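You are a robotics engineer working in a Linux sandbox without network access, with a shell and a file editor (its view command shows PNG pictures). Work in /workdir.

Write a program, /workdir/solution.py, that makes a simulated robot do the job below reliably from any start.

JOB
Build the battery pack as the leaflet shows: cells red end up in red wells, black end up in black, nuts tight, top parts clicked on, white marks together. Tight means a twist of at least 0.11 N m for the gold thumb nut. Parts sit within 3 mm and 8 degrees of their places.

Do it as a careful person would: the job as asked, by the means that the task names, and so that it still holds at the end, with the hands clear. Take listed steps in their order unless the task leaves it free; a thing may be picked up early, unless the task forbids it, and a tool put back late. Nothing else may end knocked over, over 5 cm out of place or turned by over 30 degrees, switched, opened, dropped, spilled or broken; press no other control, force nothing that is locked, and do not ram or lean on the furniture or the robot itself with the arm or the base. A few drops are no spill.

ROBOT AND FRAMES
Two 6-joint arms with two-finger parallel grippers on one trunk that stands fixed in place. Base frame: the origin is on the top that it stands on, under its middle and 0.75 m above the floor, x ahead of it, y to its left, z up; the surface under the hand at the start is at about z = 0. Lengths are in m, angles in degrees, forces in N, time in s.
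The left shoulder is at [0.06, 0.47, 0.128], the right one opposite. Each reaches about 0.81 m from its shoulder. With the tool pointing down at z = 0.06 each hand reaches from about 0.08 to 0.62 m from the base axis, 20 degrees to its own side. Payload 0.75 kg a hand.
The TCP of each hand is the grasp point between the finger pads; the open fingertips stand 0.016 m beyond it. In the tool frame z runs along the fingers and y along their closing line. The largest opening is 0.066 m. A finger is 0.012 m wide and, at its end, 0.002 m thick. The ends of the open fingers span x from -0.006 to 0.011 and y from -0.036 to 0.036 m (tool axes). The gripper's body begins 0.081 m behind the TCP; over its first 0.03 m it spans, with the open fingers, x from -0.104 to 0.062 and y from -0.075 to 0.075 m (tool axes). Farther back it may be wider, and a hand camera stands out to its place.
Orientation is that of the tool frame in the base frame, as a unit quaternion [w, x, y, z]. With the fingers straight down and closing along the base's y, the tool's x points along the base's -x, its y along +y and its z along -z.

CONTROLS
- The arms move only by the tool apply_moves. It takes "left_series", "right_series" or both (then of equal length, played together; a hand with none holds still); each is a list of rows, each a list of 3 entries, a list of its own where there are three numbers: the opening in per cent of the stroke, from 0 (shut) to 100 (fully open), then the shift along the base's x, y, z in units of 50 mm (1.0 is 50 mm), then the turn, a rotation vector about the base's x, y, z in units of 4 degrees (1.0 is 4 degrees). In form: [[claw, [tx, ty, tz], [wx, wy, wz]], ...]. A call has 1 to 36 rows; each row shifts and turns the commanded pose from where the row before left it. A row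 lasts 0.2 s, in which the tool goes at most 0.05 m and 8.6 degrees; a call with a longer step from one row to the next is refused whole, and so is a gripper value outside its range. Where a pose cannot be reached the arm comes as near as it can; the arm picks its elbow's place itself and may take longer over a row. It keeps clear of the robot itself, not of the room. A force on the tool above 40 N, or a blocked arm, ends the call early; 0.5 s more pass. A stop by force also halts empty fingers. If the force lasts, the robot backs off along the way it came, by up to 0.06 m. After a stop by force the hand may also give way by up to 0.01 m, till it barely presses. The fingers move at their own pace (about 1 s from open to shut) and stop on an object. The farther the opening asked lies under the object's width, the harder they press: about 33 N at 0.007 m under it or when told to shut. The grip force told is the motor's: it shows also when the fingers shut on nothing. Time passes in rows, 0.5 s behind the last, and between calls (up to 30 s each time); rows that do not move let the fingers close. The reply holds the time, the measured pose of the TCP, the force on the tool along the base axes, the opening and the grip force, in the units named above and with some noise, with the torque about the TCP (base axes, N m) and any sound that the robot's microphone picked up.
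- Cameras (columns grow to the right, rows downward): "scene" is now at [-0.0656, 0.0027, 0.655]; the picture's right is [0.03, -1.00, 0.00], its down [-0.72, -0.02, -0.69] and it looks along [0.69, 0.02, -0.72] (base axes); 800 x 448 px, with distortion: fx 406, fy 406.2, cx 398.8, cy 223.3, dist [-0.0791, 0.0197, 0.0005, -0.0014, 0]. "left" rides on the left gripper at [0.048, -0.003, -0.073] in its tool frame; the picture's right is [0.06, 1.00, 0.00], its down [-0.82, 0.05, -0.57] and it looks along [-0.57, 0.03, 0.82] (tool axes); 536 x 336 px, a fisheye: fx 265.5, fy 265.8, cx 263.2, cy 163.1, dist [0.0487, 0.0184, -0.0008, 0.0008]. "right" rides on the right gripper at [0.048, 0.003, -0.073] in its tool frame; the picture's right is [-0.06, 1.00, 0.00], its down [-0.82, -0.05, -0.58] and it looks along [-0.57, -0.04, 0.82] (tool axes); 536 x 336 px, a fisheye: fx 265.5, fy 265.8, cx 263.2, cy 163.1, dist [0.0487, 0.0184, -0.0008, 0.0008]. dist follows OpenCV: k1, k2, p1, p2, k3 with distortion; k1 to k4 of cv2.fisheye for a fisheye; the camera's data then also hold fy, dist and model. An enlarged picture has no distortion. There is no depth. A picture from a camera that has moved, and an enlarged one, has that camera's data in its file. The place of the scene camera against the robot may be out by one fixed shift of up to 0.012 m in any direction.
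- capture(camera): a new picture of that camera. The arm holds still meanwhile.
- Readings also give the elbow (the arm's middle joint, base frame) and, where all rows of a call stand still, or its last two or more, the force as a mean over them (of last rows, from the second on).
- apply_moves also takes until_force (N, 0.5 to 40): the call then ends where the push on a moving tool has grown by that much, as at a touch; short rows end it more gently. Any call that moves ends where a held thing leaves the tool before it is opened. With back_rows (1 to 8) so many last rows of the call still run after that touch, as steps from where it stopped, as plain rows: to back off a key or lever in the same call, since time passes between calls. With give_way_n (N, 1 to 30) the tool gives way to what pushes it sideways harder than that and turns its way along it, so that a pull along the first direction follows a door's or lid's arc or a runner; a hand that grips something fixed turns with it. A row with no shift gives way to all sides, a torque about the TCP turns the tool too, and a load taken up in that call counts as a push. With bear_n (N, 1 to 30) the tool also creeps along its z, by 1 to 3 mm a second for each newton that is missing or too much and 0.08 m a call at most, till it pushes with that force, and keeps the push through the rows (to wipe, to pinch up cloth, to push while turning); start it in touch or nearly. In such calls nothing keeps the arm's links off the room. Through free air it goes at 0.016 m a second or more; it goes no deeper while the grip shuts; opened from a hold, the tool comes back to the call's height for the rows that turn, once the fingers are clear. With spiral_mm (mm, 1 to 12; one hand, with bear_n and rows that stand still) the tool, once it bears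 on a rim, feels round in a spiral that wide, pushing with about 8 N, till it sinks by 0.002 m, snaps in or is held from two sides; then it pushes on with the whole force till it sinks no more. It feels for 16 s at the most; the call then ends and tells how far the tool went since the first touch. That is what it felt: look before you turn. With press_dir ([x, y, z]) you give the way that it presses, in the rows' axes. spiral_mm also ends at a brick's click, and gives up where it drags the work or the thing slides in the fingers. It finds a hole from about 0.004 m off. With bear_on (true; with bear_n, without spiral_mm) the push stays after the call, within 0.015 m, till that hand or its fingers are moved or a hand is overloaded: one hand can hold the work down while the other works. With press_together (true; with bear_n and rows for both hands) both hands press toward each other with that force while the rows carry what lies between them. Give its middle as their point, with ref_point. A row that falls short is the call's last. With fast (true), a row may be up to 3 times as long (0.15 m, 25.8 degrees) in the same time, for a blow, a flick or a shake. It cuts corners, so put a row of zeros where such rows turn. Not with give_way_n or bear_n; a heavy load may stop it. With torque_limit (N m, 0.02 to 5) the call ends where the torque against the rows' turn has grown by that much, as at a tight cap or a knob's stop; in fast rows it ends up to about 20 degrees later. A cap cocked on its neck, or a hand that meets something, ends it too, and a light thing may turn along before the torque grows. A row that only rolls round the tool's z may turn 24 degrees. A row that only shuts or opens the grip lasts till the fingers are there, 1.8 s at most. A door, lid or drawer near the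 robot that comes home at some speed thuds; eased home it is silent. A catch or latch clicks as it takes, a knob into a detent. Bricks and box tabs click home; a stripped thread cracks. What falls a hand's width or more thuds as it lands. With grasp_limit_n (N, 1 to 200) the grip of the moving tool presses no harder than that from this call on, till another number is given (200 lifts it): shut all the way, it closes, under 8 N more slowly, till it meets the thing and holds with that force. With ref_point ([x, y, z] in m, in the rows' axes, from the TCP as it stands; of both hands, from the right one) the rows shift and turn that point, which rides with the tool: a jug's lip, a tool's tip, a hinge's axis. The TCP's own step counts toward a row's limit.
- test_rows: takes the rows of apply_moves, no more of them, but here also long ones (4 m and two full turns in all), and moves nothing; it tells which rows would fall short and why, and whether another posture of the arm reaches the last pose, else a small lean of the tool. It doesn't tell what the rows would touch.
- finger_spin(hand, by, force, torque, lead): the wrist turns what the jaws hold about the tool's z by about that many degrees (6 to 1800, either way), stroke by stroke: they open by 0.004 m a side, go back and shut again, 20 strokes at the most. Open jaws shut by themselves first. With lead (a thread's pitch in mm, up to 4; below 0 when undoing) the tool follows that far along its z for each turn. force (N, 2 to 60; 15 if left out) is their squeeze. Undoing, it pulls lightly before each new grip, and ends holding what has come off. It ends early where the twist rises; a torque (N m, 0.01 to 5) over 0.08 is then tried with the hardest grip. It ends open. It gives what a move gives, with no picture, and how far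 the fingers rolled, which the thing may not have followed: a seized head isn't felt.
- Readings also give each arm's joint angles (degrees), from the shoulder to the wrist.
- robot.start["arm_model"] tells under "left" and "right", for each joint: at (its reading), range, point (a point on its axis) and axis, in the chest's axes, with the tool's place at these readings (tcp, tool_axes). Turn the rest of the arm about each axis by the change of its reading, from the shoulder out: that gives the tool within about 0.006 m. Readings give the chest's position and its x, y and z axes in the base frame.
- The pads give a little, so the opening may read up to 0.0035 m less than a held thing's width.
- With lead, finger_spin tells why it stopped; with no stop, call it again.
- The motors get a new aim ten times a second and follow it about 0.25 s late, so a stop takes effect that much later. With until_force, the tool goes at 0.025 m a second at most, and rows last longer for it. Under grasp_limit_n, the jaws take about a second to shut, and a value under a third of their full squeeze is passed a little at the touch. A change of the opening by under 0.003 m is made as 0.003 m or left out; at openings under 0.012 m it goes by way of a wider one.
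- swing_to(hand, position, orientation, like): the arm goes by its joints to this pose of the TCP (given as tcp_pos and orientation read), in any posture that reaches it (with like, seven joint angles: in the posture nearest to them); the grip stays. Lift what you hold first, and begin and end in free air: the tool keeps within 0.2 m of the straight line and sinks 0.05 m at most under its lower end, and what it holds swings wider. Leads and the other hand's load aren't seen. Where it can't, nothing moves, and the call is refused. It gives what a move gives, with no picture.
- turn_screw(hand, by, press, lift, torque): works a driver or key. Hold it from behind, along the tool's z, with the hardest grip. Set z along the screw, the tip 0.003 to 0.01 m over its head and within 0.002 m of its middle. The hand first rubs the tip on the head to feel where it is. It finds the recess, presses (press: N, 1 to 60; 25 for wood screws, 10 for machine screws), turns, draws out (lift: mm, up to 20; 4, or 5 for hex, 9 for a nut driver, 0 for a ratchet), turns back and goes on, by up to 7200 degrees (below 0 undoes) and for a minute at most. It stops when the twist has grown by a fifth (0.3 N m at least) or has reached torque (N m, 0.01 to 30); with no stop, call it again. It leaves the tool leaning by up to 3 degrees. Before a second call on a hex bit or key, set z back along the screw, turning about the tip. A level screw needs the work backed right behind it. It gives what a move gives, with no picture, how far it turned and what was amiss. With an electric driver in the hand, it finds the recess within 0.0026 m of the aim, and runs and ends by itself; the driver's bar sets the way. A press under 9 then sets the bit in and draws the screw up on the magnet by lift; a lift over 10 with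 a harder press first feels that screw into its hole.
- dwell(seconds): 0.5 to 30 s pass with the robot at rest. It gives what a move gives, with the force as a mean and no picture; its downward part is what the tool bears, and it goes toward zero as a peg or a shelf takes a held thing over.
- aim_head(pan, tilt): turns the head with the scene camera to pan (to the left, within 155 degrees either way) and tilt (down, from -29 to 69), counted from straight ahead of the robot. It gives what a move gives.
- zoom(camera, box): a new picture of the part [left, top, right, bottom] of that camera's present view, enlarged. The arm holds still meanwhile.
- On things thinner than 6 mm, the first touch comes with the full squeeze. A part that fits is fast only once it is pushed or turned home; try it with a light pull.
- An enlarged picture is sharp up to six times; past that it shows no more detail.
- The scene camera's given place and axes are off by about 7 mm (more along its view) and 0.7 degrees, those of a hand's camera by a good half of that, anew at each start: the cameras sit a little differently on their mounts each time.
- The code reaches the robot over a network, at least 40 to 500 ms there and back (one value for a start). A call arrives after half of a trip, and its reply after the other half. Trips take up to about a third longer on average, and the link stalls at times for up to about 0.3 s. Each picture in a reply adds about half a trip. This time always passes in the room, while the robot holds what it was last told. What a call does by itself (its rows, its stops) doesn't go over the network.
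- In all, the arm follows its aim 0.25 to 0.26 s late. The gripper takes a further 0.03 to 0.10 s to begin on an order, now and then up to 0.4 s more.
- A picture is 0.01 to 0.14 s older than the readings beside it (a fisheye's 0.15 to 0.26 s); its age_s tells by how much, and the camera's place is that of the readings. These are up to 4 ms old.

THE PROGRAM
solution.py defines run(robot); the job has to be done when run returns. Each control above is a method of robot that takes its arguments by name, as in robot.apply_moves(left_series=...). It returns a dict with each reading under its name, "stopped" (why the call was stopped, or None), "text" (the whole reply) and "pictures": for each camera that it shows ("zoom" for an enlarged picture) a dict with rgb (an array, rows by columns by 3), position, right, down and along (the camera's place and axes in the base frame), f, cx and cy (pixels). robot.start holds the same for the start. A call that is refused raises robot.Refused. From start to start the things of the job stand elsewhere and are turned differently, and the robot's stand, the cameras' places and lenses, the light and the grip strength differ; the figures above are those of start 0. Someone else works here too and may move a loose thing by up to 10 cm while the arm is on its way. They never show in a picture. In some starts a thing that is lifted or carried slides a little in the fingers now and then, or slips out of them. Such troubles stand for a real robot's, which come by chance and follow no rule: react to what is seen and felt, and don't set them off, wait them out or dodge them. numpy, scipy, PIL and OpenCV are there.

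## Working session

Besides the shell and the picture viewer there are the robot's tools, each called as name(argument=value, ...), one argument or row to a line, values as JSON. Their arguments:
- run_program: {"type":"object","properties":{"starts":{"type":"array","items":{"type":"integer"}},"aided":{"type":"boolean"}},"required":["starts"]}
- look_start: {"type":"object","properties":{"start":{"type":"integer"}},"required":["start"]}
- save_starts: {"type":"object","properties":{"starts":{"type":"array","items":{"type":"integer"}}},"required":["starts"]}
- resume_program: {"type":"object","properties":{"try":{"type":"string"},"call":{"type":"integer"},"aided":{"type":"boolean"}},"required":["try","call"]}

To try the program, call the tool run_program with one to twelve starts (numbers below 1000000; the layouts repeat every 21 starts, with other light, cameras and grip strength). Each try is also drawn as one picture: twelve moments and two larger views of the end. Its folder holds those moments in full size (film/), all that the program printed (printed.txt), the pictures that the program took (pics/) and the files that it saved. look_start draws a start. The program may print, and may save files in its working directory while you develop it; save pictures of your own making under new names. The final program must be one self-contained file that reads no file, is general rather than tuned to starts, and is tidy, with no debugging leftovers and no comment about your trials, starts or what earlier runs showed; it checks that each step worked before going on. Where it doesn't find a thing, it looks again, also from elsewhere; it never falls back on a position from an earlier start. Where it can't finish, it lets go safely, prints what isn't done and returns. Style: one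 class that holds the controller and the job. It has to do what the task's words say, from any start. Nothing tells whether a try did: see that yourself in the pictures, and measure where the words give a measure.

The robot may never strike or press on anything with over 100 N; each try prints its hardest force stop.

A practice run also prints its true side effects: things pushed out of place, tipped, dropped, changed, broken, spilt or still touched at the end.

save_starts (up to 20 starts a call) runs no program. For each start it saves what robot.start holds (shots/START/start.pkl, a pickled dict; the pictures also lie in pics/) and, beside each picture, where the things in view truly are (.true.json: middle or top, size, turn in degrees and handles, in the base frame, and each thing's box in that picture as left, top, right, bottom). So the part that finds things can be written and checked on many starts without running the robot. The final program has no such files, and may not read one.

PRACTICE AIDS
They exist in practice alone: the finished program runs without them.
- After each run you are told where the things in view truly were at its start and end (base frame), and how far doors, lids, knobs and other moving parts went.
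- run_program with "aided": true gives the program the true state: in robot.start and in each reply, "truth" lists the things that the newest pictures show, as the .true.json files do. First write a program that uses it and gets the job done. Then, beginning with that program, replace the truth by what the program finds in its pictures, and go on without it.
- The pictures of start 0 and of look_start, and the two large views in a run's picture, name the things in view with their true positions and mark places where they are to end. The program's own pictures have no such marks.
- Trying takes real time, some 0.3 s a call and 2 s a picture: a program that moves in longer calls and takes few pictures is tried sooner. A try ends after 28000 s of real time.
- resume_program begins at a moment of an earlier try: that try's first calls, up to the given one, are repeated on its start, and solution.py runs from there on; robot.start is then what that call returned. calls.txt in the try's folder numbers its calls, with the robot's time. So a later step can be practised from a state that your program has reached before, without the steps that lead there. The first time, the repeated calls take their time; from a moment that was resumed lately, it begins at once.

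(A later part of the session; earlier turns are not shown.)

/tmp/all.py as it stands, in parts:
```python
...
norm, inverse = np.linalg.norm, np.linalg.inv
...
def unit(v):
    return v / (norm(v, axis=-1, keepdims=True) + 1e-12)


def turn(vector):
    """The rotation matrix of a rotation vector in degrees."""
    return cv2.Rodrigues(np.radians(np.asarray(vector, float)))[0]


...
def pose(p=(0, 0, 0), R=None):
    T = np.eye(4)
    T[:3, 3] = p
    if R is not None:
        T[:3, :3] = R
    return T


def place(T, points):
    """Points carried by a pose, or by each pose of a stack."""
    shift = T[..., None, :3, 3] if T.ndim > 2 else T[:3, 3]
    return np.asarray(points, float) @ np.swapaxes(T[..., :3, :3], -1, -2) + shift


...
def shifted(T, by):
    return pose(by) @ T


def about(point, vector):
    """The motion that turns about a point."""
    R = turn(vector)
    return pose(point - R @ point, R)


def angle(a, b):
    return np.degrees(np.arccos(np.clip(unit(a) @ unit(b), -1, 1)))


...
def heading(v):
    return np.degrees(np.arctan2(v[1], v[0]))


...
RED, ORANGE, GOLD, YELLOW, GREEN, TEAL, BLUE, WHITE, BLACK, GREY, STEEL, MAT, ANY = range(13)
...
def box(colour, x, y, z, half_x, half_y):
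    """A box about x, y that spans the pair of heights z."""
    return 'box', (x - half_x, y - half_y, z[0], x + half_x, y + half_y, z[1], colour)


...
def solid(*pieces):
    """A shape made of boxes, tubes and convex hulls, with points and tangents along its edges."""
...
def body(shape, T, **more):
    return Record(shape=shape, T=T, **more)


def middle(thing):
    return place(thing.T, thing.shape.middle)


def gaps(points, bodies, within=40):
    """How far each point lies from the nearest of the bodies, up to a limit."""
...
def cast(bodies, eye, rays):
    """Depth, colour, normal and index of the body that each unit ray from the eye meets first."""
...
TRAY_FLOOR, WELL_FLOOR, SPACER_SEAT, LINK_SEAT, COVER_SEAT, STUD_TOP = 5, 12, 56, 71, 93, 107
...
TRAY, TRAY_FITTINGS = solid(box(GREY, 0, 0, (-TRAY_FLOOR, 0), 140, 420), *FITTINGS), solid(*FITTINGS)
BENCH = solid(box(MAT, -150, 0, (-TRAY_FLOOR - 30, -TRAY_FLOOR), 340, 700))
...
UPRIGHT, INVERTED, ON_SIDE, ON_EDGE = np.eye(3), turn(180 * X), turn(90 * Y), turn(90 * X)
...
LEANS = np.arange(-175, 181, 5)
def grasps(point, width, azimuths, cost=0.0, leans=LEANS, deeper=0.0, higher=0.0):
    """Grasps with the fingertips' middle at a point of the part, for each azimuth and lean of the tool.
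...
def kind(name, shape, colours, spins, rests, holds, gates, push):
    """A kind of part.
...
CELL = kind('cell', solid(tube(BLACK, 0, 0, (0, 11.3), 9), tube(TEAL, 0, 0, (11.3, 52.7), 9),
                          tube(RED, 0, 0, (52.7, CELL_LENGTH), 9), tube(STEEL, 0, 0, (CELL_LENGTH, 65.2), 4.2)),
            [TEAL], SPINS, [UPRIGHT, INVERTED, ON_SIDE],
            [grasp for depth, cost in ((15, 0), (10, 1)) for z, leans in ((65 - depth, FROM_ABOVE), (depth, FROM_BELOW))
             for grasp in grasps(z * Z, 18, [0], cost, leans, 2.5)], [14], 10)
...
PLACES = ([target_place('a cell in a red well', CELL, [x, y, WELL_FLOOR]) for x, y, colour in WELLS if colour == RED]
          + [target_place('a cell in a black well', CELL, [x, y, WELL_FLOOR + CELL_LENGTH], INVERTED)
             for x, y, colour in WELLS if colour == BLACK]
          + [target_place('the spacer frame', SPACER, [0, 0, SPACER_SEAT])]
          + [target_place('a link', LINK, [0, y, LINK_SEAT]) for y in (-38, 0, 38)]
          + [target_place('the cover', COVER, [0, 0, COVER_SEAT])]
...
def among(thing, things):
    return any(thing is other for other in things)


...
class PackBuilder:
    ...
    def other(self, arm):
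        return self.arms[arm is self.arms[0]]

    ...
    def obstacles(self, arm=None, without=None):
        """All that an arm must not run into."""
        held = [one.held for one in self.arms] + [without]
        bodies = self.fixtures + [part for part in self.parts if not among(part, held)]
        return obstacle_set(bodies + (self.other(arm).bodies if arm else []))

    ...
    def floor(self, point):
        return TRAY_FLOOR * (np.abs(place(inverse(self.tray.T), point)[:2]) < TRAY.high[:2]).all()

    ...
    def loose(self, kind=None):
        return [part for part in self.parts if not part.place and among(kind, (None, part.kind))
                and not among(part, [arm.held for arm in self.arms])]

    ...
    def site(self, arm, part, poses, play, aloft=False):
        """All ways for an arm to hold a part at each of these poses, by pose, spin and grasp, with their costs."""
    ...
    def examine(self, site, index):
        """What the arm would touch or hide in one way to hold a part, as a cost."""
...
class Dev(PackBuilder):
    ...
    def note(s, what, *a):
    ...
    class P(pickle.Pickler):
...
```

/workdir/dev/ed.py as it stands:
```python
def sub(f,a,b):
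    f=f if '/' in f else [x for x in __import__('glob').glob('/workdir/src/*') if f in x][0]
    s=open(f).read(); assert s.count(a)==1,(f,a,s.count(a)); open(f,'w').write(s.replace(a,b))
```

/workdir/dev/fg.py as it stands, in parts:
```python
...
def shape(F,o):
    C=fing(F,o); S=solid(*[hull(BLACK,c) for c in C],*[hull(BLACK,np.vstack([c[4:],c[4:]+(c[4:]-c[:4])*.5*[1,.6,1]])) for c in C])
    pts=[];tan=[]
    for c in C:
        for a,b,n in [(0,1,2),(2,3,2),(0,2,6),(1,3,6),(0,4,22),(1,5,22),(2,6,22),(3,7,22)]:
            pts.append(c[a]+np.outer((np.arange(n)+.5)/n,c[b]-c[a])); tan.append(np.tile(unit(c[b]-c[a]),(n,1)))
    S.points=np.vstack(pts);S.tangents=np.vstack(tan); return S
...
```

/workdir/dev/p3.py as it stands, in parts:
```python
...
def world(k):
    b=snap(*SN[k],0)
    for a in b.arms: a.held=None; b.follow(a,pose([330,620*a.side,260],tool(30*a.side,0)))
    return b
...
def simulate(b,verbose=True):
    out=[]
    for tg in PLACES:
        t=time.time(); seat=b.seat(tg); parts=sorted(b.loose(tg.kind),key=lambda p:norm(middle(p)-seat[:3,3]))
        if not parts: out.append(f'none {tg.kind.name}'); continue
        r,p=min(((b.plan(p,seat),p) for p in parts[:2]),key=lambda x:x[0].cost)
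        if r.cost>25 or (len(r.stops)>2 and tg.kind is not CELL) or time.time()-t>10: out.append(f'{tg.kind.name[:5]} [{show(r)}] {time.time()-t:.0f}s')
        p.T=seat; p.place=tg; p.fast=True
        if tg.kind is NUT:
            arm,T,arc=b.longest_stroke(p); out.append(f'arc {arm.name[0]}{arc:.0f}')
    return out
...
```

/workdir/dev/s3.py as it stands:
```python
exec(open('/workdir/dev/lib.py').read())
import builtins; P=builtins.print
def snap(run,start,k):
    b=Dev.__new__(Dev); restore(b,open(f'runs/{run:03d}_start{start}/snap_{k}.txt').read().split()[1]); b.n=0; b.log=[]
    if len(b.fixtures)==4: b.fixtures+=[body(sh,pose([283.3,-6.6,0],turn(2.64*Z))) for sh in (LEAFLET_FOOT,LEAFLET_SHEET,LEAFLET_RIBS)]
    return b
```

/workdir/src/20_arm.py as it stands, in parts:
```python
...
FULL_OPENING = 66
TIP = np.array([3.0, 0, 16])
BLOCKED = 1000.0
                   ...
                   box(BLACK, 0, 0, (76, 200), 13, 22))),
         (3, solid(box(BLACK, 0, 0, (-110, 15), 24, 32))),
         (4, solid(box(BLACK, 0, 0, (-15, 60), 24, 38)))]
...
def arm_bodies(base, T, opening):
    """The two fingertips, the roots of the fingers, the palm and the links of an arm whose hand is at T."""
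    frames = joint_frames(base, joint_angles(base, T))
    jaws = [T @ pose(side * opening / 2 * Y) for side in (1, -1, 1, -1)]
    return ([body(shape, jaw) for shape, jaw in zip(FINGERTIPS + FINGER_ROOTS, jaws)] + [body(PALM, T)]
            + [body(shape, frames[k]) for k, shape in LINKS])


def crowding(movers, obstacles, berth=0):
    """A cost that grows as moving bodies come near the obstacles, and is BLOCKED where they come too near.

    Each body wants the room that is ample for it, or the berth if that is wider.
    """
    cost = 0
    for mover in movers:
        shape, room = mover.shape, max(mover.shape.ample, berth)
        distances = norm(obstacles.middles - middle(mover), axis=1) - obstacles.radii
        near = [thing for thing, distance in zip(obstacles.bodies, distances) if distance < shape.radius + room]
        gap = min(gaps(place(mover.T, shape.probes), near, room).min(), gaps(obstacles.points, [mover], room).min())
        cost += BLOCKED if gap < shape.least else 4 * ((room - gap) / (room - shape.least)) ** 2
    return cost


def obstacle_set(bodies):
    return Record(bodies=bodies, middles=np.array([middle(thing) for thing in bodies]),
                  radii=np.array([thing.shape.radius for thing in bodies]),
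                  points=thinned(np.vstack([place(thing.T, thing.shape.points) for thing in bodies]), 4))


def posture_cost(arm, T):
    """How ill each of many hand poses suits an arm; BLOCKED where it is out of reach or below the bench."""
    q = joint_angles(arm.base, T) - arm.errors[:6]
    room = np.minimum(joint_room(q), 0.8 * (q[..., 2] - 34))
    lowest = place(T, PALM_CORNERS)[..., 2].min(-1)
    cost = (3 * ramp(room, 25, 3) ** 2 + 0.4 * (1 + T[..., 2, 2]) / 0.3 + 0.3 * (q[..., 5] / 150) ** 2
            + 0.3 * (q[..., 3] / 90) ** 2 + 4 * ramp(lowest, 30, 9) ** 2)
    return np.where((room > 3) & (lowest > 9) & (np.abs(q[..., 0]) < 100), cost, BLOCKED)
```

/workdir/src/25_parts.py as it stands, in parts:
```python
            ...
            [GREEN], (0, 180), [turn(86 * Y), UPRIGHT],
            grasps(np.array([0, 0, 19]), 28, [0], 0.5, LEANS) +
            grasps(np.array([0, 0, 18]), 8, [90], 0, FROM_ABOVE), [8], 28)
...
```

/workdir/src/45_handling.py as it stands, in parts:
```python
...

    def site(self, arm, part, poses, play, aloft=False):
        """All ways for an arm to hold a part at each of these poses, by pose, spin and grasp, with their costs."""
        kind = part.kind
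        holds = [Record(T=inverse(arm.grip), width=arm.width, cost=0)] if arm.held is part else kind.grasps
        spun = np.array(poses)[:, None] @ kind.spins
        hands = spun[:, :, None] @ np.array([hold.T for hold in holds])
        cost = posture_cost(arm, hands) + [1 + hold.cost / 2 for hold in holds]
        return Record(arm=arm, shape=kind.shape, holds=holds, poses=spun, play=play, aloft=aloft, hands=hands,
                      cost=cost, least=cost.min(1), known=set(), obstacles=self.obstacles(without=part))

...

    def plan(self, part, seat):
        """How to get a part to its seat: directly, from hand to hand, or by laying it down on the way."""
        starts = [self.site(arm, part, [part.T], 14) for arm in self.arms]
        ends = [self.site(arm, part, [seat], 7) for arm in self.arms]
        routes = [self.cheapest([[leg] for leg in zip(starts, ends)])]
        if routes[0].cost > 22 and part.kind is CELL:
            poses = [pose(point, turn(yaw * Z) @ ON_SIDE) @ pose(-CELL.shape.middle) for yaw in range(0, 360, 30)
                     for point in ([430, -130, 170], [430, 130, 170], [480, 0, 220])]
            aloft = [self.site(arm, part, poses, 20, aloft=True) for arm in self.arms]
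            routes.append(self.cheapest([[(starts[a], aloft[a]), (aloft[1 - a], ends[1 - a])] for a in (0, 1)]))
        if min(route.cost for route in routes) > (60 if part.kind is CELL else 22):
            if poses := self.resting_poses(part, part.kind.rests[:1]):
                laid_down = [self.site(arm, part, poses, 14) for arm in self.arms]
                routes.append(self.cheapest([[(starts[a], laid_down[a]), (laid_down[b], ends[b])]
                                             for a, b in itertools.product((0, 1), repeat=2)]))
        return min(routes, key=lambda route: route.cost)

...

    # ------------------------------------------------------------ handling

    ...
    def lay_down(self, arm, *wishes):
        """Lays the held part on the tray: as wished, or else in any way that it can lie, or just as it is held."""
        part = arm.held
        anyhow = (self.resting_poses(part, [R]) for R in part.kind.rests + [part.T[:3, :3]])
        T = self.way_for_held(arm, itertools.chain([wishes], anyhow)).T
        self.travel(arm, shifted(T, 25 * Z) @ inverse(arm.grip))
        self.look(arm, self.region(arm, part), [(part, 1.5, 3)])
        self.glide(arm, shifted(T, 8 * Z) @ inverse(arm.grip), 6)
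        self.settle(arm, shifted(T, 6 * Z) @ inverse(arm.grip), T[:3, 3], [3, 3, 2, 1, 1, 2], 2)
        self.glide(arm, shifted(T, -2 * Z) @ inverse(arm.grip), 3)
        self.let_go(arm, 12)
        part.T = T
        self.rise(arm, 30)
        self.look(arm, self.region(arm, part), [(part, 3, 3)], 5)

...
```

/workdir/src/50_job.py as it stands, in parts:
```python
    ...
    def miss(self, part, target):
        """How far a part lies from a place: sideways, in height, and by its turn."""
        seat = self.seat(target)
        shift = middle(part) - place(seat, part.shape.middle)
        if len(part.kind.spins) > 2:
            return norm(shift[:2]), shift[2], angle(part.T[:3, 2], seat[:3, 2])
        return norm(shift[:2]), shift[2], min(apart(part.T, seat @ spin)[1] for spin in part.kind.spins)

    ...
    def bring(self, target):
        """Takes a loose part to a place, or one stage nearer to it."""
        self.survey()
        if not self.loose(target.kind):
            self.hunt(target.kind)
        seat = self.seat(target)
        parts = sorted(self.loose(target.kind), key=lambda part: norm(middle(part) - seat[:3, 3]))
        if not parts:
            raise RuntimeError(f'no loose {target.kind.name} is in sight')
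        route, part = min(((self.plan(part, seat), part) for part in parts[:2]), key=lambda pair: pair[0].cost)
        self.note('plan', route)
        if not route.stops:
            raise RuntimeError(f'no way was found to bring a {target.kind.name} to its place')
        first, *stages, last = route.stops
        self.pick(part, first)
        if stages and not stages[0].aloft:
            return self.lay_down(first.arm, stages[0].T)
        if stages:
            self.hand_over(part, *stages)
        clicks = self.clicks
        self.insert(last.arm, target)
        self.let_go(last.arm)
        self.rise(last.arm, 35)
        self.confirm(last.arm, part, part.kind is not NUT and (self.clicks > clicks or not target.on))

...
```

View /workdir/v/a.png

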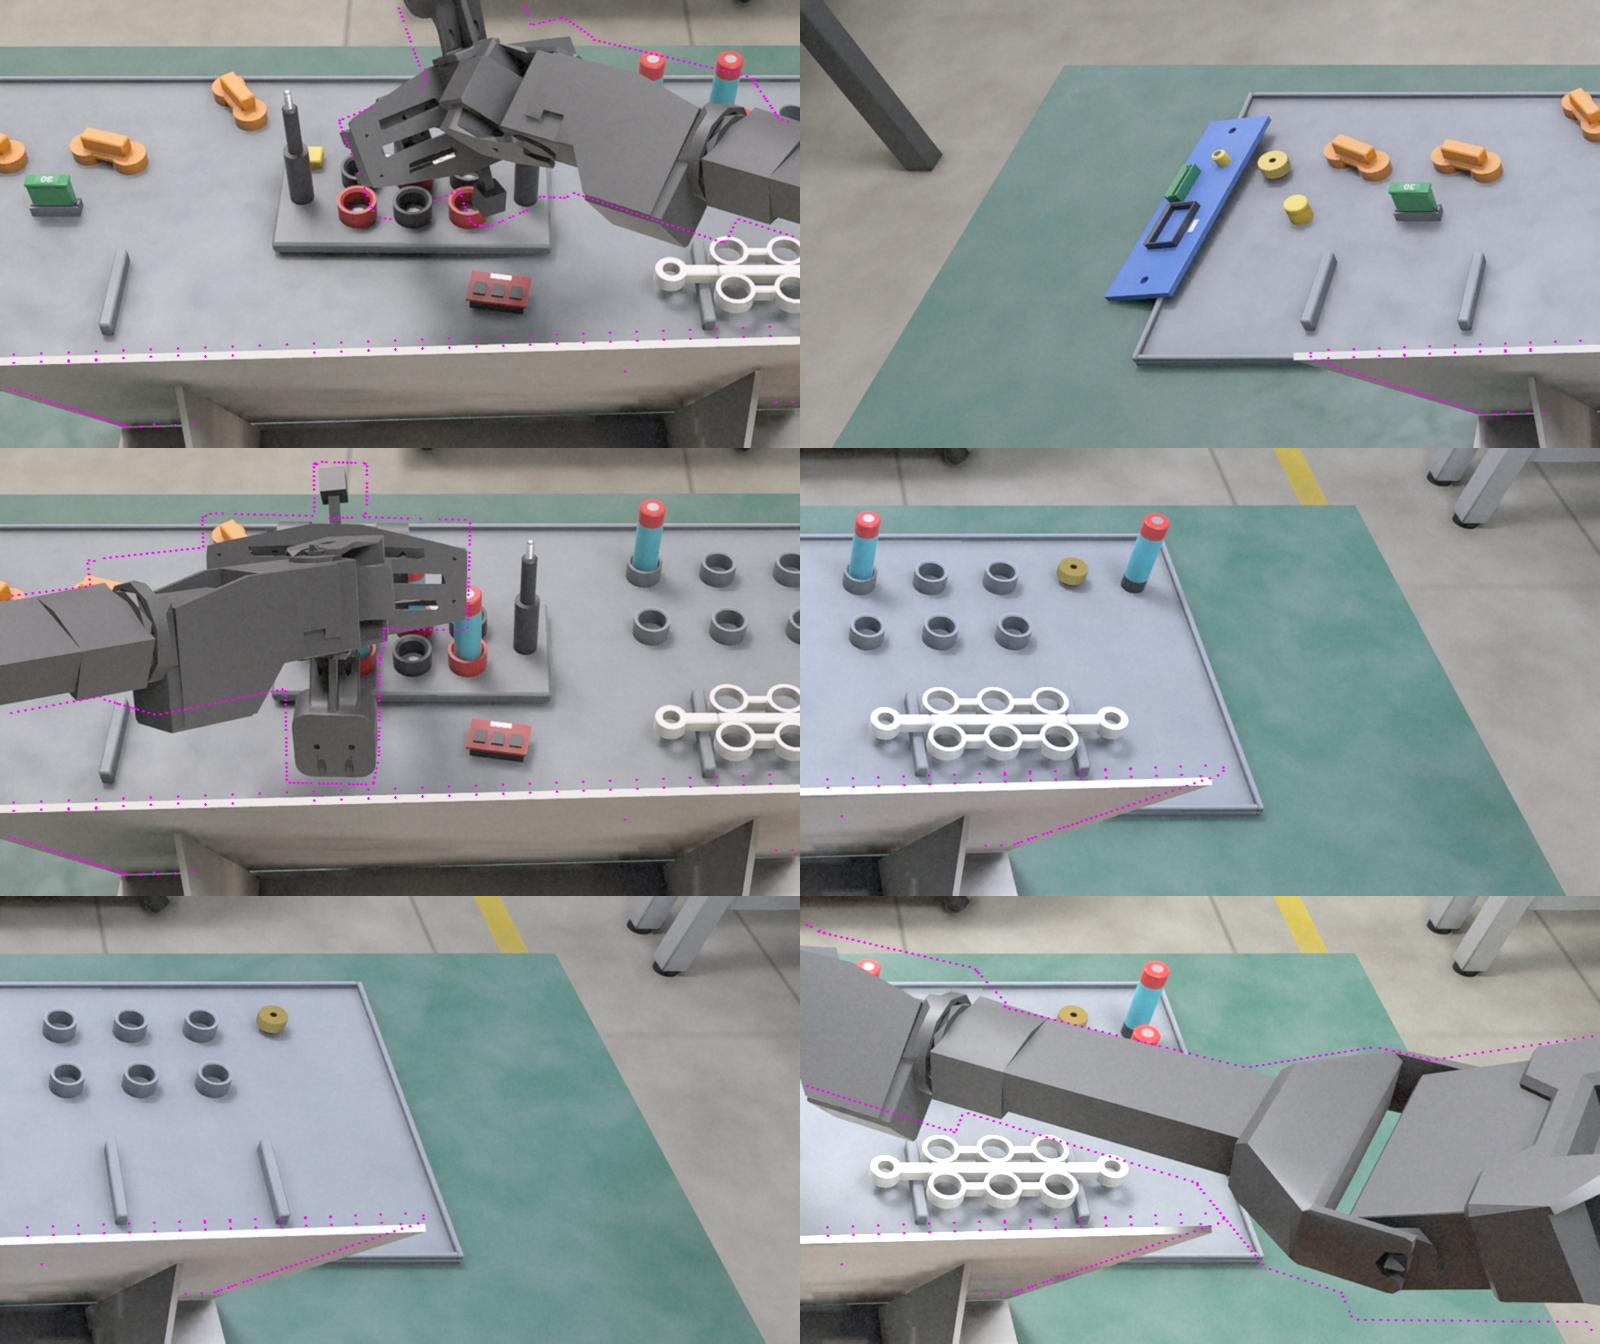

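```bash
cd /workdir; python3 - <<'E'
exec(open('/workdir/dev/ed.py').read())
sub('20_arm',"(3, solid(box(BLACK, 0, 0, (-110, 15), 24, 32)))","(3, solid(box(BLACK, 0, 0, (-100, 15), 24, 32), box(BLACK, 0, 0, (-100, -55), 24, 42)))")
E
cat > dev/p4.py <<'E'
__name__='x'; exec(open('/workdir/dev/p3.py').read())
from collections import Counter
names=['tip','tip','root','root','palm','upper','fore','wrist1','wrist2']
on=['holder','tray','plate','bench','foot','sheet','ribs']
def why(b,part,T,play,label):
    for arm in b.arms:
        s=b.site(arm,part,[T],play); idx=[tuple(i) for i in np.argwhere(s.cost<1000)]; C=Counter(); ok=[]
        if len(idx)>300: idx=idx[::len(idx)//300+1]
        for i in idx:
            c=b.examine(s,i)
            if c<1000: ok.append((round(c+s.cost[i]),round(angle(-s.hands[i][:3,2],Z)),s.holds[i[2]].width)); continue
            B=arm_bodies(arm.base,s.hands[i],min(s.holds[i[2]].width+play,66)); hit=set()
            for x,n in zip(B,names):
                for o in s.obstacles.bodies:
                    if crowding([x],obstacle_set([o]))>=1000: hit.add(n+':'+(o.kind.name[:5] if hasattr(o,'kind') else on[[f is o for f in b.fixtures].index(True)]))
            C[(s.holds[i[2]].width,)+tuple(sorted(hit))]+=1
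        P(' ',label,arm.name,len(idx),'ok',len(ok),sorted(ok)[:6],C.most_common(5))
def upto(k,n):
    b=world(k)
    for tg in PLACES[:n]:
        seat=b.seat(tg); parts=sorted(b.loose(tg.kind),key=lambda p:norm(middle(p)-seat[:3,3]))
        if parts: p=parts[0]; p.T=seat; p.place=tg; p.fast=True
    return b
if len(sys.argv)>1:
  for a in sys.argv[1:]:
    k,n=map(int,a.split(':')); b=upto(k,n); tg=PLACES[n]; P(k,tg.name)
    for p in b.loose(tg.kind)[:3]: P(' at',place(inverse(b.tray.T),middle(p)).round(),'yaw',round(heading(p.T[:3,1])),'tilt',round(angle(p.T[:3,2],Z))); why(b,p,p.T,14,'start')
    why(b,p,b.seat(tg),7,'end')
E
python3 dev/p4.py 15:13 18:7 18:14 1:13
```

```text
15 the balance module
 at [154. -63.   1.] yaw 87 tilt 2
  start left 0 ok 0 [] []
  start right 2 ok 0 [] [((40, 'palm:cover', 'wrist2:cover', 'wrist2:holder', 'wrist2:link', 'wrist2:nut'), 1), ((40, 'palm:cell', 'palm:cover', 'palm:holder', 'palm:link', 'palm:plate', 'palm:space', 'wrist1:cover', 'wrist1:nut', 'wrist2:cell', 'wrist2:cover', 'wrist2:holder', 'wrist2:link', 'wrist2:nut', 'wrist2:space'), 1)]
  end left 67 ok 24 [(1, 35, 25), (2, 25, 25), (2, 25, 25), (2, 30, 25), (2, 30, 25), (2, 35, 25)] [((40, 'tip:cover'), 17), ((25, 'palm:cover', 'palm:holder', 'palm:nut'), 4), ((40, 'fore:sheet', 'tip:cover', 'upper:sheet', 'wrist1:ribs', 'wrist1:sheet', 'wrist2:ribs', 'wrist2:sheet'), 3), ((25, 'palm:cover', 'palm:holder', 'palm:nut', 'root:cover', 'tip:cover'), 2), ((25, 'palm:nut'), 2)]
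  end right 66 ok 31 [(2, 30, 25), (2, 30, 25), (2, 35, 25), (2, 35, 25), (2, 40, 25), (2, 40, 25)] [((40, 'tip:cover'), 17), ((25, 'root:cover', 'tip:cover'), 7), ((40, 'fore:sheet', 'tip:cover', 'wrist1:ribs', 'wrist1:sheet', 'wrist2:ribs', 'wrist2:sheet'), 3), ((40, 'tip:cover', 'wrist1:sheet', 'wrist2:sheet'), 2), ((25, 'palm:holder', 'root:cover', 'tip:cover', 'wrist1:tray', 'wrist2:bench', 'wrist2:tray'), 1)]
18 a link
 at [-94. 144.  10.] yaw -136 tilt 2
  start left 99 ok 73 [(1, 2, 32), (1, 2, 32), (1, 3, 32), (1, 3, 32), (1, 7, 32), (1, 7, 32)] [((32, 'palm:ribs', 'palm:sheet'), 4), ((58, 'tip:tray'), 4), ((12, 'palm:cell', 'palm:holder', 'palm:space'), 3), ((32, 'palm:sheet'), 2), ((58, 'palm:ribs', 'palm:sheet'), 2)]
  start right 12 ok 0 [] [((32, 'fore:sheet', 'palm:ribs', 'palm:sheet', 'upper:sheet'), 2), ((32, 'fore:sheet', 'palm:ribs', 'palm:sheet', 'upper:sheet', 'wrist1:sheet'), 1), ((58, 'fore:sheet', 'palm:ribs', 'palm:sheet', 'tip:tray', 'upper:sheet', 'wrist1:sheet'), 1), ((58, 'fore:ribs', 'fore:sheet', 'palm:ribs', 'palm:sheet', 'upper:sheet'), 1), ((32, 'fore:sheet', 'upper:sheet'), 1)]
 at [107.  29.   9.] yaw 157 tilt 2
  start left 29 ok 0 [] [((32, 'palm:cell', 'palm:holder', 'palm:space', 'root:cell', 'root:space'), 5), ((58, 'palm:cell', 'palm:holder', 'palm:space', 'root:cell', 'root:space', 'tip:tray', 'wrist2:holder'), 4), ((32, 'palm:holder'), 3), ((58, 'palm:cell', 'palm:holder', 'palm:space', 'root:cell', 'root:space'), 3), ((32, 'palm:cell', 'palm:holder', 'palm:plate', 'palm:space', 'root:cell', 'root:space', 'wrist2:holder'), 2)]
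  start right 4 ok 0 [] [((12, 'palm:cell', 'palm:space'), 2), ((12, 'palm:cell', 'palm:space', 'root:space'), 2)]
 at [120. 421.   8.] yaw -169 tilt 7
  start left 72 ok 69 [(1, 2, 12), (1, 2, 12), (1, 3, 12), (1, 3, 12), (1, 7, 12), (1, 7, 12)] [((12, 'palm:tray'), 1), ((32, 'palm:cover'), 1), ((58, 'tip:bench'), 1)]
  start right 0 ok 0 [] []
  end left 79 ok 45 [(2, 30, 32), (2, 30, 32), (2, 35, 32), (2, 35, 32), (3, 25, 32), (3, 25, 32)] [((58, 'palm:holder'), 6), ((32, 'palm:holder'), 5), ((32, 'palm:holder', 'palm:space'), 4), ((58, 'palm:holder', 'palm:space'), 4), ((58, 'palm:cell', 'palm:holder', 'palm:space'), 3)]
  end right 85 ok 74 [(2, 25, 32), (2, 25, 32), (2, 30, 32), (2, 30, 32), (2, 30, 58), (2, 35, 32)] [((32,), 3), ((12, 'wrist1:sheet'), 1), ((12, 'fore:sheet', 'wrist1:ribs', 'wrist1:sheet', 'wrist2:ribs', 'wrist2:sheet'), 1), ((12, 'fore:sheet', 'upper:sheet', 'wrist1:ribs', 'wrist1:sheet', 'wrist2:ribs', 'wrist2:sheet'), 1), ((12, 'fore:ribs', 'fore:sheet', 'upper:sheet', 'wrist1:ribs', 'wrist1:sheet', 'wrist2:ribs', 'wrist2:sheet'), 1)]
18 the fuse
 at [-26. 248.   4.] yaw -160 tilt 89
  start left 40 ok 0 [] [((28, 'tip:tray'), 32), ((28, 'palm:cover', 'palm:holder', 'palm:space', 'tip:tray'), 2), ((28, 'tip:tray', 'wrist2:nut'), 1), ((28, 'tip:tray', 'wrist1:nut', 'wrist2:cover', 'wrist2:holder', 'wrist2:nut'), 1), ((28, 'palm:holder', 'palm:plate', 'palm:space', 'tip:tray', 'wrist1:nut', 'wrist2:cover', 'wrist2:nut'), 1)]
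  start right 0 ok 0 [] []
  end left 77 ok 57 [(1, 20, 8), (1, 25, 8), (1, 25, 8), (1, 30, 8), (1, 35, 8), (2, 15, 8)] [((28, 'fore:sheet', 'wrist1:ribs', 'wrist1:sheet', 'wrist2:ribs', 'wrist2:sheet'), 4), ((8, 'root:cover', 'root:holder', 'root:nut', 'tip:cover'), 3), ((28, 'wrist1:ribs', 'wrist1:sheet', 'wrist2:ribs', 'wrist2:sheet'), 2), ((8, 'root:holder', 'root:nut'), 2), ((28, 'palm:sheet', 'wrist1:ribs', 'wrist1:sheet', 'wrist2:ribs', 'wrist2:sheet'), 2)]
  end right 51 ok 13 [(2, 40, 8), (2, 40, 8), (2, 45, 8), (2, 45, 8), (2, 50, 8), (2, 55, 8)] [((28, 'upper:sheet'), 8), ((28, 'fore:ribs', 'fore:sheet', 'upper:sheet', 'wrist1:ribs', 'wrist1:sheet', 'wrist2:ribs', 'wrist2:sheet'), 5), ((28, 'fore:sheet', 'upper:sheet'), 4), ((8, 'palm:cover', 'palm:holder', 'palm:nut'), 3), ((28, 'fore:sheet', 'upper:sheet', 'wrist1:sheet'), 2)]
1 the balance module
 at [-82. -59.   5.] yaw 80 tilt 0
  start left 25 ok 0 [] [((25, 'palm:cell', 'palm:cover', 'palm:link', 'root:cell', 'root:cover', 'root:link', 'root:space'), 4), ((40, 'fore:ribs', 'fore:sheet', 'palm:ribs', 'palm:sheet', 'wrist1:ribs', 'wrist1:sheet', 'wrist2:ribs', 'wrist2:sheet'), 4), ((25, 'palm:cell', 'palm:cover', 'palm:link', 'palm:space', 'root:cell', 'root:cover', 'root:link', 'root:space'), 2), ((25, 'palm:cell', 'palm:cover', 'palm:link', 'palm:space', 'root:cell', 'root:cover', 'root:link', 'root:space', 'wrist2:cover'), 2), ((40, 'fore:sheet', 'palm:ribs', 'palm:sheet', 'upper:sheet'), 2)]
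  start right 37 ok 10 [(2, 40, 25), (2, 40, 25), (2, 45, 25), (3, 35, 25), (3, 35, 25), (3, 50, 25)] [((25, 'palm:nut'), 4), ((40, 'fore:ribs', 'fore:sheet', 'palm:ribs', 'palm:sheet', 'wrist1:ribs', 'wrist1:sheet', 'wrist2:ribs', 'wrist2:sheet'), 4), ((40, 'fore:sheet', 'upper:sheet'), 3), ((40, 'fore:sheet'), 3), ((25, 'fore:sheet', 'palm:nut', 'upper:sheet'), 2)]
  end left 44 ok 5 [(3, 55, 25), (4, 50, 25), (7, 60, 25), (11, 65, 25), (254, 45, 25)] [((40, 'fore:sheet', 'tip:cover'), 9), ((25, 'palm:cover', 'palm:holder', 'palm:nut'), 4), ((40, 'fore:ribs', 'fore:sheet', 'tip:cover', 'upper:sheet', 'wrist1:ribs', 'wrist1:sheet', 'wrist2:ribs', 'wrist2:sheet'), 4), ((40, 'fore:sheet', 'tip:cover', 'wrist1:ribs', 'wrist1:sheet'), 3), ((25, 'palm:cover', 'palm:holder', 'palm:nut', 'root:cover', 'tip:cover'), 2)]
  end right 40 ok 12 [(3, 60, 25), (3, 60, 25), (3, 65, 25), (3, 70, 25), (4, 55, 25), (4, 65, 25)] [((25, 'root:cover', 'tip:cover'), 7), ((40, 'fore:ribs', 'fore:sheet', 'tip:cover', 'upper:sheet', 'wrist1:ribs', 'wrist1:sheet', 'wrist2:ribs', 'wrist2:sheet'), 5), ((40, 'fore:sheet', 'tip:cover'), 4), ((40, 'fore:sheet', 'tip:cover', 'wrist1:ribs', 'wrist1:sheet'), 3), ((40, 'fore:sheet', 'tip:cover', 'upper:sheet'), 2)]
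```

```bash
cd /workdir; awk '$1>=343 && $1<=403' runs/023_start22/dev.txt | cut -c1-200; echo; grep -n "holder\|Trouble" runs/023_start21/dev.txt | head -8 | cut -c1-200
```

```text
343 STOPPED stopped in row 22 (left hand): the force on the tool passed its limit at 40 N (the readings are from after the stop); the commanded pose is now the measured one
348  tiles H [  0.01 195.  ] cel:0.93/114 cel*:0.00/40 cel*:0.00/0 cel*:0.00/0 spa:0.74/750 lin:0.00/0 lin:0.00/0 fus:0.00/0 mod:0.82/93 cel*:0.00/8 cel:0.00/0 nut:0.70/31 cov:0.70/42 lin:0.73/13 nut:
352   look l [-1.   -0.85  0.83  0.21  0.09 -0.06] ('cell', (0.65), [-0.1, -0.17, 0.09, -0.08, -0.42, -0.1]) H [0. 0.]
359   look l [ 0.07 -0.12  0.06 -0.1   0.03  0.07] ('cell', (0.6), [-0.32, 0.12, -0.97, -0.02, -0.36, 0.02]) H [0. 0.]
363  tiles H [  0.22 289.  ] cel:0.94/114 cel*:0.00/60 cel*:0.54/59 cel*:0.00/54 spa:0.74/750 lin:0.87/139 lin:0.80/112 fus:0.74/78 mod:0.75/91 cel*:0.00/28 cel:0.81/56 nut:0.73/31 cov:0.69/269 lin:0.
363 plan 10.1 [('left', 50, 18, [8, 33, 88, -37, 94, -42]), ('left', 50, 18, [-51, 43, 67, 52, 43, 104])]
366   look l [-0.04 -0.06  0.2  -0.02  0.17 -0.03] ('cell', (0.56), [0.02, 0.04, -0.1, 0.12, -0.21, 0.0]) H [0. 0.]
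369   look l [ 0.07  0.09 -0.04  0.02 -0.01 -0.04] ('cell', (0.6), [-0.19, 0.11, -0.11, -0.12, -0.43, 0.0]) H [0. 0.]
380   look l [ 0.59 -0.22 -0.19  0.02 -0.06 -0.01] ('cell', (0.48), [1.08, -0.51, -3.68, -0.89, 4.31, -0.98]) H [  0.77 254.  ]
380     looked [ 2.73 -1.89 51.91] [-1.37 -4.22  0.33] F [-11.1, 12.3, 0.2] open 17.0
386   look l [ 0.14 -0.1  -0.14  0.02  0.04  0.01] ('cell', (0.43), [0.02, -0.01, -0.13, -0.09, -0.04, -0.1]) H [  0.53 195.  ]
386     looked [ 0.93  0.73 19.84] [0.28 0.15 0.82] F [-11.0, 13.8, 0.1] open 17.0
390     feel [-0.12  0.52 12.64] [0.51 1.   0.84] F [-12.0, 13.9, 1.2] open 17.0
391     feel [-0.09 -0.41 11.21] [0.02 1.17 1.12] F [-13.3, 15.3, -0.8] open 17.0
393   look l [-0.2   0.05 -0.27 -0.03 -0.05 -0.04] ('cell', (0.54), [0.02, 0.0, -0.12, 0.04, -0.05, 0.05]) H [  0.58 163.  ]
393     looked [-0.31 -0.4  10.75] [0.26 1.05 1.12] F [-13.3, 15.3, -0.8] open 17.0
394     down [ 1.91 -0.69  1.83] [-0.27 -0.11  0.1 ] F [-0.5, -0.2, 5.5] open 17.0
395     bear [ 2.12 -0.57  2.   -0.14 -0.49  0.04] [3.96, -4.27, 14.64]
396     pushed [ 3.58 -0.44  1.32] [ 0.08 -0.91 -0.23] F [2.5, -4.3, 5.9] open 17.0
400   look l [-0.08  0.12 -0.25 -0.02  0.11 -0.11] ('cell', (0.62), [-3.3, 0.47, 0.2, -0.3, 0.47, -0.07]) H [  0.64 227.  ]
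400   miss [0.66 1.51 0.5 ] holder [ 7.37 49.74 -5.81]
400 ===== 5 a cell in a black well cpu 73
403  tiles H [  0.6 115. ] cel:0.93/114 cel*:0.00/9 cel*:0.33/4 cel*:0.00/0 spa:0.76/750 lin:0.00/0 lin:0.00/0 fus:0.00/0 mod:0.83/93 cel*:0.00/0 cel*:0.55/9 nut:0.76/31 cov:0.61/29 lin:0.00/0 nut:0.0
403 plan 15.3 [('right', 39, 18, [26, 42, 64, 21, 39, -31]), ('right', 52, 18, [36, 23, 73, 43, 50, 101]), ('left', 56, 18, [-36, 23, 75, -51, 47, -94]), ('left', 35, 18, [-33, 35, 74, -26, 44, 47])]

28:97   miss [0.66 0.46 0.23] holder [-0.68 -0.63 -0.1 ]
46:132   miss [0.55 0.   0.42] holder [-0.69 -0.74 -0.14]
63:167   miss [0.84 0.5  0.95] holder [-0.59 -0.56 -0.1 ]
69:Trouble: the holder has moved.
91:257   miss [ 0.62 -1.64  1.03] holder [-18.74 -69.43  21.52]
112:319   miss [ 0.86 -1.07  0.7 ] holder [-18.75 -69.25  21.49]
132:374   miss [1.55 0.57 0.66] holder [-18.74 -69.45  21.51]
155:419   miss [ 0.23 -0.03  0.13] holder [-18.67 -69.36  21.53]
```

```bash
cd /workdir; cp -r src /tmp/src_bak2; python3 - <<'E'
exec(open('/workdir/dev/ed.py').read())
f='/workdir/src/45_handling.py'; s=open(f).read()
a=s.index('    def site('); b=s.index('    # ------------------------------------------------------------ handling')
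s=s[:a]+'''    def site(self, arm, part, holds, poses, play, lift=35):
        """All ways for an arm to hold a part at each of these poses, by pose, spin and grasp, with their costs.

        The jaws open by the play there, and the hand has to come from so far above; with no lift, it is in the air.
        """
        spun = np.array(poses)[:, None] @ part.kind.spins
        hands = spun[:, :, None] @ np.array([hold.T for hold in holds])
        cost = posture_cost(arm, hands) + [1 + hold.cost / 2 for hold in holds]
        return Record(arm=arm, shape=part.shape, holds=holds, poses=spun, play=play, lift=lift, hands=hands,
                      cost=cost, least=cost.min(1), known=set(), obstacles=self.obstacles(without=part))

    def examine(self, site, index):
        """What the arm would touch or hide in one way to hold a part, as a cost."""
        arm, T = site.arm, site.hands[index]
        opening = min(site.holds[index[2]].width + site.play, FULL_OPENING)
        away = shifted(T, site.lift * Z) if site.lift else T @ pose(-40 * Z)
        if (cost := posture_cost(arm, away, 24)) >= BLOCKED:
            return BLOCKED
        bodies = arm_bodies(arm.base, T, opening)
        if (near := crowding(bodies, site.obstacles)) >= BLOCKED:
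            return BLOCKED
        hidden = cast(bodies[2:], self.eye[:3, 3], unit(place(T, [TIP]) - self.eye[:3, 3]))[3][0] >= 0
        return (near + crowding(bodies[:5], obstacle_set([body(site.shape, site.poses[index[:2]])])) + 2 * hidden
                + (cost + crowding(arm_bodies(arm.base, away, opening), site.obstacles)) / 4)

    def cheapest(self, steps):
        """The cheapest route along some steps (see cheapest_chain); only what seems cheapest is examined."""
        def charge(site, index, cost):
            site.cost[index] += cost
            site.least[index[0]] = site.cost[index[0]].min(0)
            return cost

        best = Record(cost=BLOCKED / 5, stops=[])
        for count in range(3000 if all(steps) else 0):
            cost, stops = cheapest_chain(steps)
            if cost + count / 50 >= best.cost:
                break
            for site, index in sorted(stops, key=lambda stop: len(stop[0].poses)):
                if index not in site.known and cost < best.cost:
                    site.known.add(index)
                    cost += charge(site, index, self.examine(site, index) - 1)
            meeting = [arm_bodies(site.arm.base, site.hands[index], 40)[4:] for site, index in stops if not site.lift]
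            if cost < best.cost and meeting and crowding(meeting[0], obstacle_set(meeting[1])) > 1:
                charge(*stops[2], 3)
            elif cost < best.cost:
                best = Record(cost=cost, stops=[
                    Record(arm=site.arm, aloft=not site.lift, T=site.poses[index[:2]], spin=index[1],
                           hold=site.holds[index[2]]) for site, index in stops])
        return best

    def resting_poses(self, part, R):
        """Poses in which a part, lying as the rotation tells, could be laid down on free spots of the tray or mat."""
        others = [thing for thing in self.obstacles(without=part).bodies if not among(thing.shape, (TRAY, BENCH))]
        spots = [(x, y, self.floor(place(self.tray.T, [x, y, 0])) - TRAY_FLOOR)
                 for x in (-105, -70, -20, 40) for y in range(-540, 541, 40)]
        turns = [turn(yaw * Z) @ R for yaw in range(0, 360 // len(part.kind.spins) if abs(R[2, 2]) > 0.9 else 360, 15)]
        centre = part.shape.middle
        poses = np.array([self.tray.T @ pose(spot - (R @ centre) * [1, 1, 0] - (part.shape.points @ R[2]).min() * Z, R)
                          for spot in spots for R in turns])
        ground = place(poses, part.shape.probes) * [1, 1, 0] + (TRAY_FLOOR + 4) * Z
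        return list(poses[gaps(ground, others + [body(TRAY_FITTINGS, self.tray.T)], 14).min(1) > 13])

    def makeshifts(self, arm, part):
        """Some grasps, askew or off centre if need be, by which an arm can take a part from where it lies."""
        holds = []
        for hold, skew, aside, along in itertools.product(part.kind.grasps[::2], (0, 12, -12, 24, -24), (0, 5, -5), (0, 5, -5)):
            width = (hold.width + 10 * abs(np.sin(np.radians(skew)))) / np.cos(np.radians(skew))
            T = part.T @ hold.T
            T = about(place(T, TIP), skew * Z) @ shifted(T, along * np.cross(T[:3, 1], Z)) @ pose(aside * Y)
            holds.append(Record(T=inverse(part.T) @ T, width=width, cost=hold.cost + (abs(skew) + abs(aside) + abs(along)) / 3))
        site = self.site(arm, part, holds, [part.T], 14)
        order = np.argsort(site.cost + np.random.default_rng(0).uniform(0, 6, site.cost.shape), axis=None)[:1500]
        ways = (index for index in zip(*np.unravel_index(order, site.cost.shape)) if site.cost[index] < BLOCKED)
        return list(itertools.islice((holds[index[2]] for index in ways if self.examine(site, index) < 20), 30))

    def legs(self, part, arms, first, last, holds=None):
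        """For each arm, the pair of sites between which it could carry a part; first and last give their poses and room."""
        legs = []
        for arm in arms:
            usable = holds(arm, part) if holds else part.kind.grasps
            for poses, *room in (first, last):
                if usable and len(poses) == 1:
                    least = self.site(arm, part, usable, poses, *room).least[0]
                    usable = list(itertools.compress(usable, least < BLOCKED))
            if usable:
                legs.append([self.site(arm, part, usable, *end) for end in (first, last)])
        return legs

    def routes(self, part, seat):
        """Ever more roundabout routes to a seat: directly, from hand to hand, or by laying the part down on the way."""
        start, end = ([part.T], 14), ([seat], 7, part.kind.gates[0] + 28)
        yield [self.legs(part, self.arms, start, end)]
        if part.kind is CELL:
            aloft = [pose(point, turn(yaw * Z) @ ON_SIDE) @ pose(-CELL.shape.middle) for yaw in range(0, 360, 30)
                     for point in ([430, -130, 170], [430, 130, 170], [480, 0, 220])], 20, 0
            for giver in sorted(self.arms, key=lambda arm: norm(arm.base - middle(part))):
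                yield [self.legs(part, [giver], start, aloft), self.legs(part, [self.other(giver)], aloft, end)]
        if poses := self.resting_poses(part, part.kind.rests[0]):
            laid_down = poses, 14
            onward = self.legs(part, self.arms, laid_down, end)
            yield [self.legs(part, self.arms, start, laid_down), onward]
            away = self.legs(part, self.arms, start, laid_down, self.makeshifts)
            yield [away, onward]
            holds = part.kind.grasps[::len(part.kind.grasps) // 100 + 1]
            yield [away, self.legs(part, self.arms, laid_down, laid_down, lambda *_: holds), onward]

    def plan(self, part, seat):
        """The best of the routes that are worth a try."""
        best = None
        for count, steps in enumerate(self.routes(part, seat)):
            route = self.cheapest(steps)
            best = route if best is None or route.cost < best.cost else best
            if best.cost < 22 + 8 * count:
                break
        return best

    def way_for_held(self, arm, choices, lift=35):
        """The best pose for the held part as it truly lies in the fingers, from the first list of poses that has one."""
        hold = Record(T=inverse(arm.grip), width=arm.width, cost=0)
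        for poses in filter(None, choices):
            if stops := self.cheapest([[[self.site(arm, arm.held, [hold], poses, 7, lift)] * 2]]).stops:
                return stops[0]
        raise RuntimeError(f'the {arm.name} hand cannot set the {arm.held.kind.name} down as it holds it')

'''+s[b:]
open(f,'w').write(s)
sub('45_h',"self.resting_poses(part, [R]) for R","self.resting_poses(part, R) for R")
sub('20_arm','''        cost += BLOCKED if gap < shape.least else 4 * ((room - gap) / (room - shape.least)) ** 2
''','''        if gap < shape.least:
            return BLOCKED
        cost += 4 * ((room - gap) / (room - shape.least)) ** 2
''')
sub('20_arm','''def posture_cost(arm, T):
    """How ill each of many hand poses suits an arm; BLOCKED where it is out of reach or below the bench."""''','''def posture_cost(arm, T, bend=34):
    """How ill each of many hand poses suits an arm; BLOCKED where it is below the bench or leaves no bend in the elbow."""''')
sub('20_arm',"0.8 * (q[..., 2] - 34)","0.8 * (q[..., 2] - bend)")
s=open('src/20_arm.py').read()+'''

def cheapest_chain(steps):
    """The cost and the stops of the cheapest way to take one leg of each step.

    A leg is a pair of sites with the same grasps, and it starts at the pose at which the leg before it ended.
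    """
    value, trail, stops = np.zeros(1), [], []
    for legs in steps:
        taken = [value[:, None] + first.least for first, _ in legs]
        given = [before.min(0) + last.least + 6 for before, (_, last) in zip(taken, legs)]
        value = np.min([after.min(1) for after in given], axis=0)
        trail.append((legs, taken, given))
    spot = value.argmin()
    for legs, taken, given in reversed(trail):
        k = np.argmin([after[spot].min() for after in given])
        hold = given[k][spot].argmin()
        origin = taken[k][:, hold].argmin()
        stops[:0] = [(site, (at, site.cost[at, :, hold].argmin(), hold)) for site, at in zip(legs[k], (origin, spot))]
        spot = origin
    return value.min(), stops


'''
open('src/20_arm.py','w').write(s.rstrip('\n')+'\n')
sub('50_job','''        parts = sorted(self.loose(target.kind), key=lambda part: norm(middle(part) - seat[:3, 3]))
        if not parts:
            raise RuntimeError(f'no loose {target.kind.name} is in sight')
        route, part = min(((self.plan(part, seat), part) for part in parts[:2]), key=lambda pair: pair[0].cost)
        self.note('plan', route)
        if not route.stops:
            raise RuntimeError(f'no way was found to bring a {target.kind.name} to its place')
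''','''        route = self.plan(self.loose(target.kind), self.seat(target))
        self.note('plan', route)
        part = route.part
''')
sub('50_job',"        seat = self.seat(target)\n        route","        route")
sub('45_h','''    def plan(self, part, seat):
        """The best of the routes that are worth a try."""
        best = None
        for count, steps in enumerate(self.routes(part, seat)):
            route = self.cheapest(steps)
            best = route if best is None or route.cost < best.cost else best
            if best.cost < 22 + 8 * count:
                break
        return best
''','''    def plan(self, parts, seat):
        """The best route by which one of some parts can get to a seat; roundabout ones are tried only as needed."""
        parts, found = sorted(parts, key=lambda part: norm(middle(part) - seat[:3, 3])), []
        for count, choices in enumerate(itertools.zip_longest(*[self.routes(part, seat) for part in parts], fillvalue=[[]])):
            for part, steps in zip(parts, choices):
                route = self.cheapest(steps)
                found += [Record(part=part, **vars(route))] if route.stops else []
                if len(found) > 1 and min(one.cost for one in found) < 22 + 8 * count:
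                    break
            if found and min(one.cost for one in found) < 22 + 8 * count:
                break
        if not found:
            raise RuntimeError('no way was found to bring a part to its place')
        return min(found, key=lambda one: one.cost)
''')
sub('/workdir/dev/p3.py','''        r,p=min(((b.plan(p,seat),p) for p in parts[:2]),key=lambda x:x[0].cost)
''','''        try: r=b.plan(parts,seat); p=r.part
        except RuntimeError: r=Record(cost=1000,stops=[]); p=parts[0]
''')
sub('/workdir/dev/p4.py',"b.site(arm,part,[T],play)","b.site(arm,part,part.kind.grasps,[T],play)")
sub('25_parts',"grasps(np.array([0, 0, 19]), 28, [0], 0.5, LEANS) +","[grasp for z in (19, 23) for grasp in grasps(np.array([0, 0, z]), 28, [0], z / 4 - 4.25, LEANS)] +")
E
tail -c 300 src/20_arm.py; export OMP_NUM_THREADS=1 OPENBLAS_NUM_THREADS=1; (timeout 550 python3 dev/p3.py 1 7 0 6 8 10 > /tmp/o1 2>&1 &); timeout 550 python3 dev/p3.py 15 18 11 13 14 16 17 12 >/tmp/o2 2>&1; cat /tmp/o1 /tmp/o2
```

```text
rgmin([after[spot].min() for after in given])
        hold = given[k][spot].argmin()
        origin = taken[k][:, hold].argmin()
        stops[:0] = [(site, (at, site.cost[at, :, hold].argmin(), hold)) for site, at in zip(legs[k], (origin, spot))]
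        spot = origin
    return value.min(), stops
1 549 -7 cell [27 r65/18 r63/18 l73/18 l25/18] 50s | link [23 l37/32 l35/32 l45/32 l45/32] 2s | cover [30 l19/56 l15/56 l40/56 l40/56] 7s | arc l120 | arc r98
7 536 -25 cell [22 r39/18 r56/18 l61/18 l75/18] 53s | arc l120 | arc r98 | modul [32 l45/32 l44/32 l45/25 l45/25] 3s
15 449 95 arc l165 | arc r150 | modul [23 r45/28 r45/28 r35/25 r35/25] 2s
18 433 -57 link [22 l40/14 l40/14 l15/12 l15/12] 3s | arc l165 | arc r142 | modul [13 l5/25 l5/25 l30/25 l30/25] 1s
11 544 30 cell [26 r40/18 r50/18 l50/18 l40/18] 2s | arc l120 | arc r98 | modul [20 l30/40 l30/40 l45/25 l45/25] 1s
13 493 45 arc l142 | arc r120 | modul [16 l1/25 l0/25 l45/25 l45/25] 1s | none fuse
14 444 104 arc l165 | arc r150
16 439 -20 arc l165 | arc r142
17 439 -31 arc l165 | arc r142
12 492 96 arc l158 | none nut | none fuse
```

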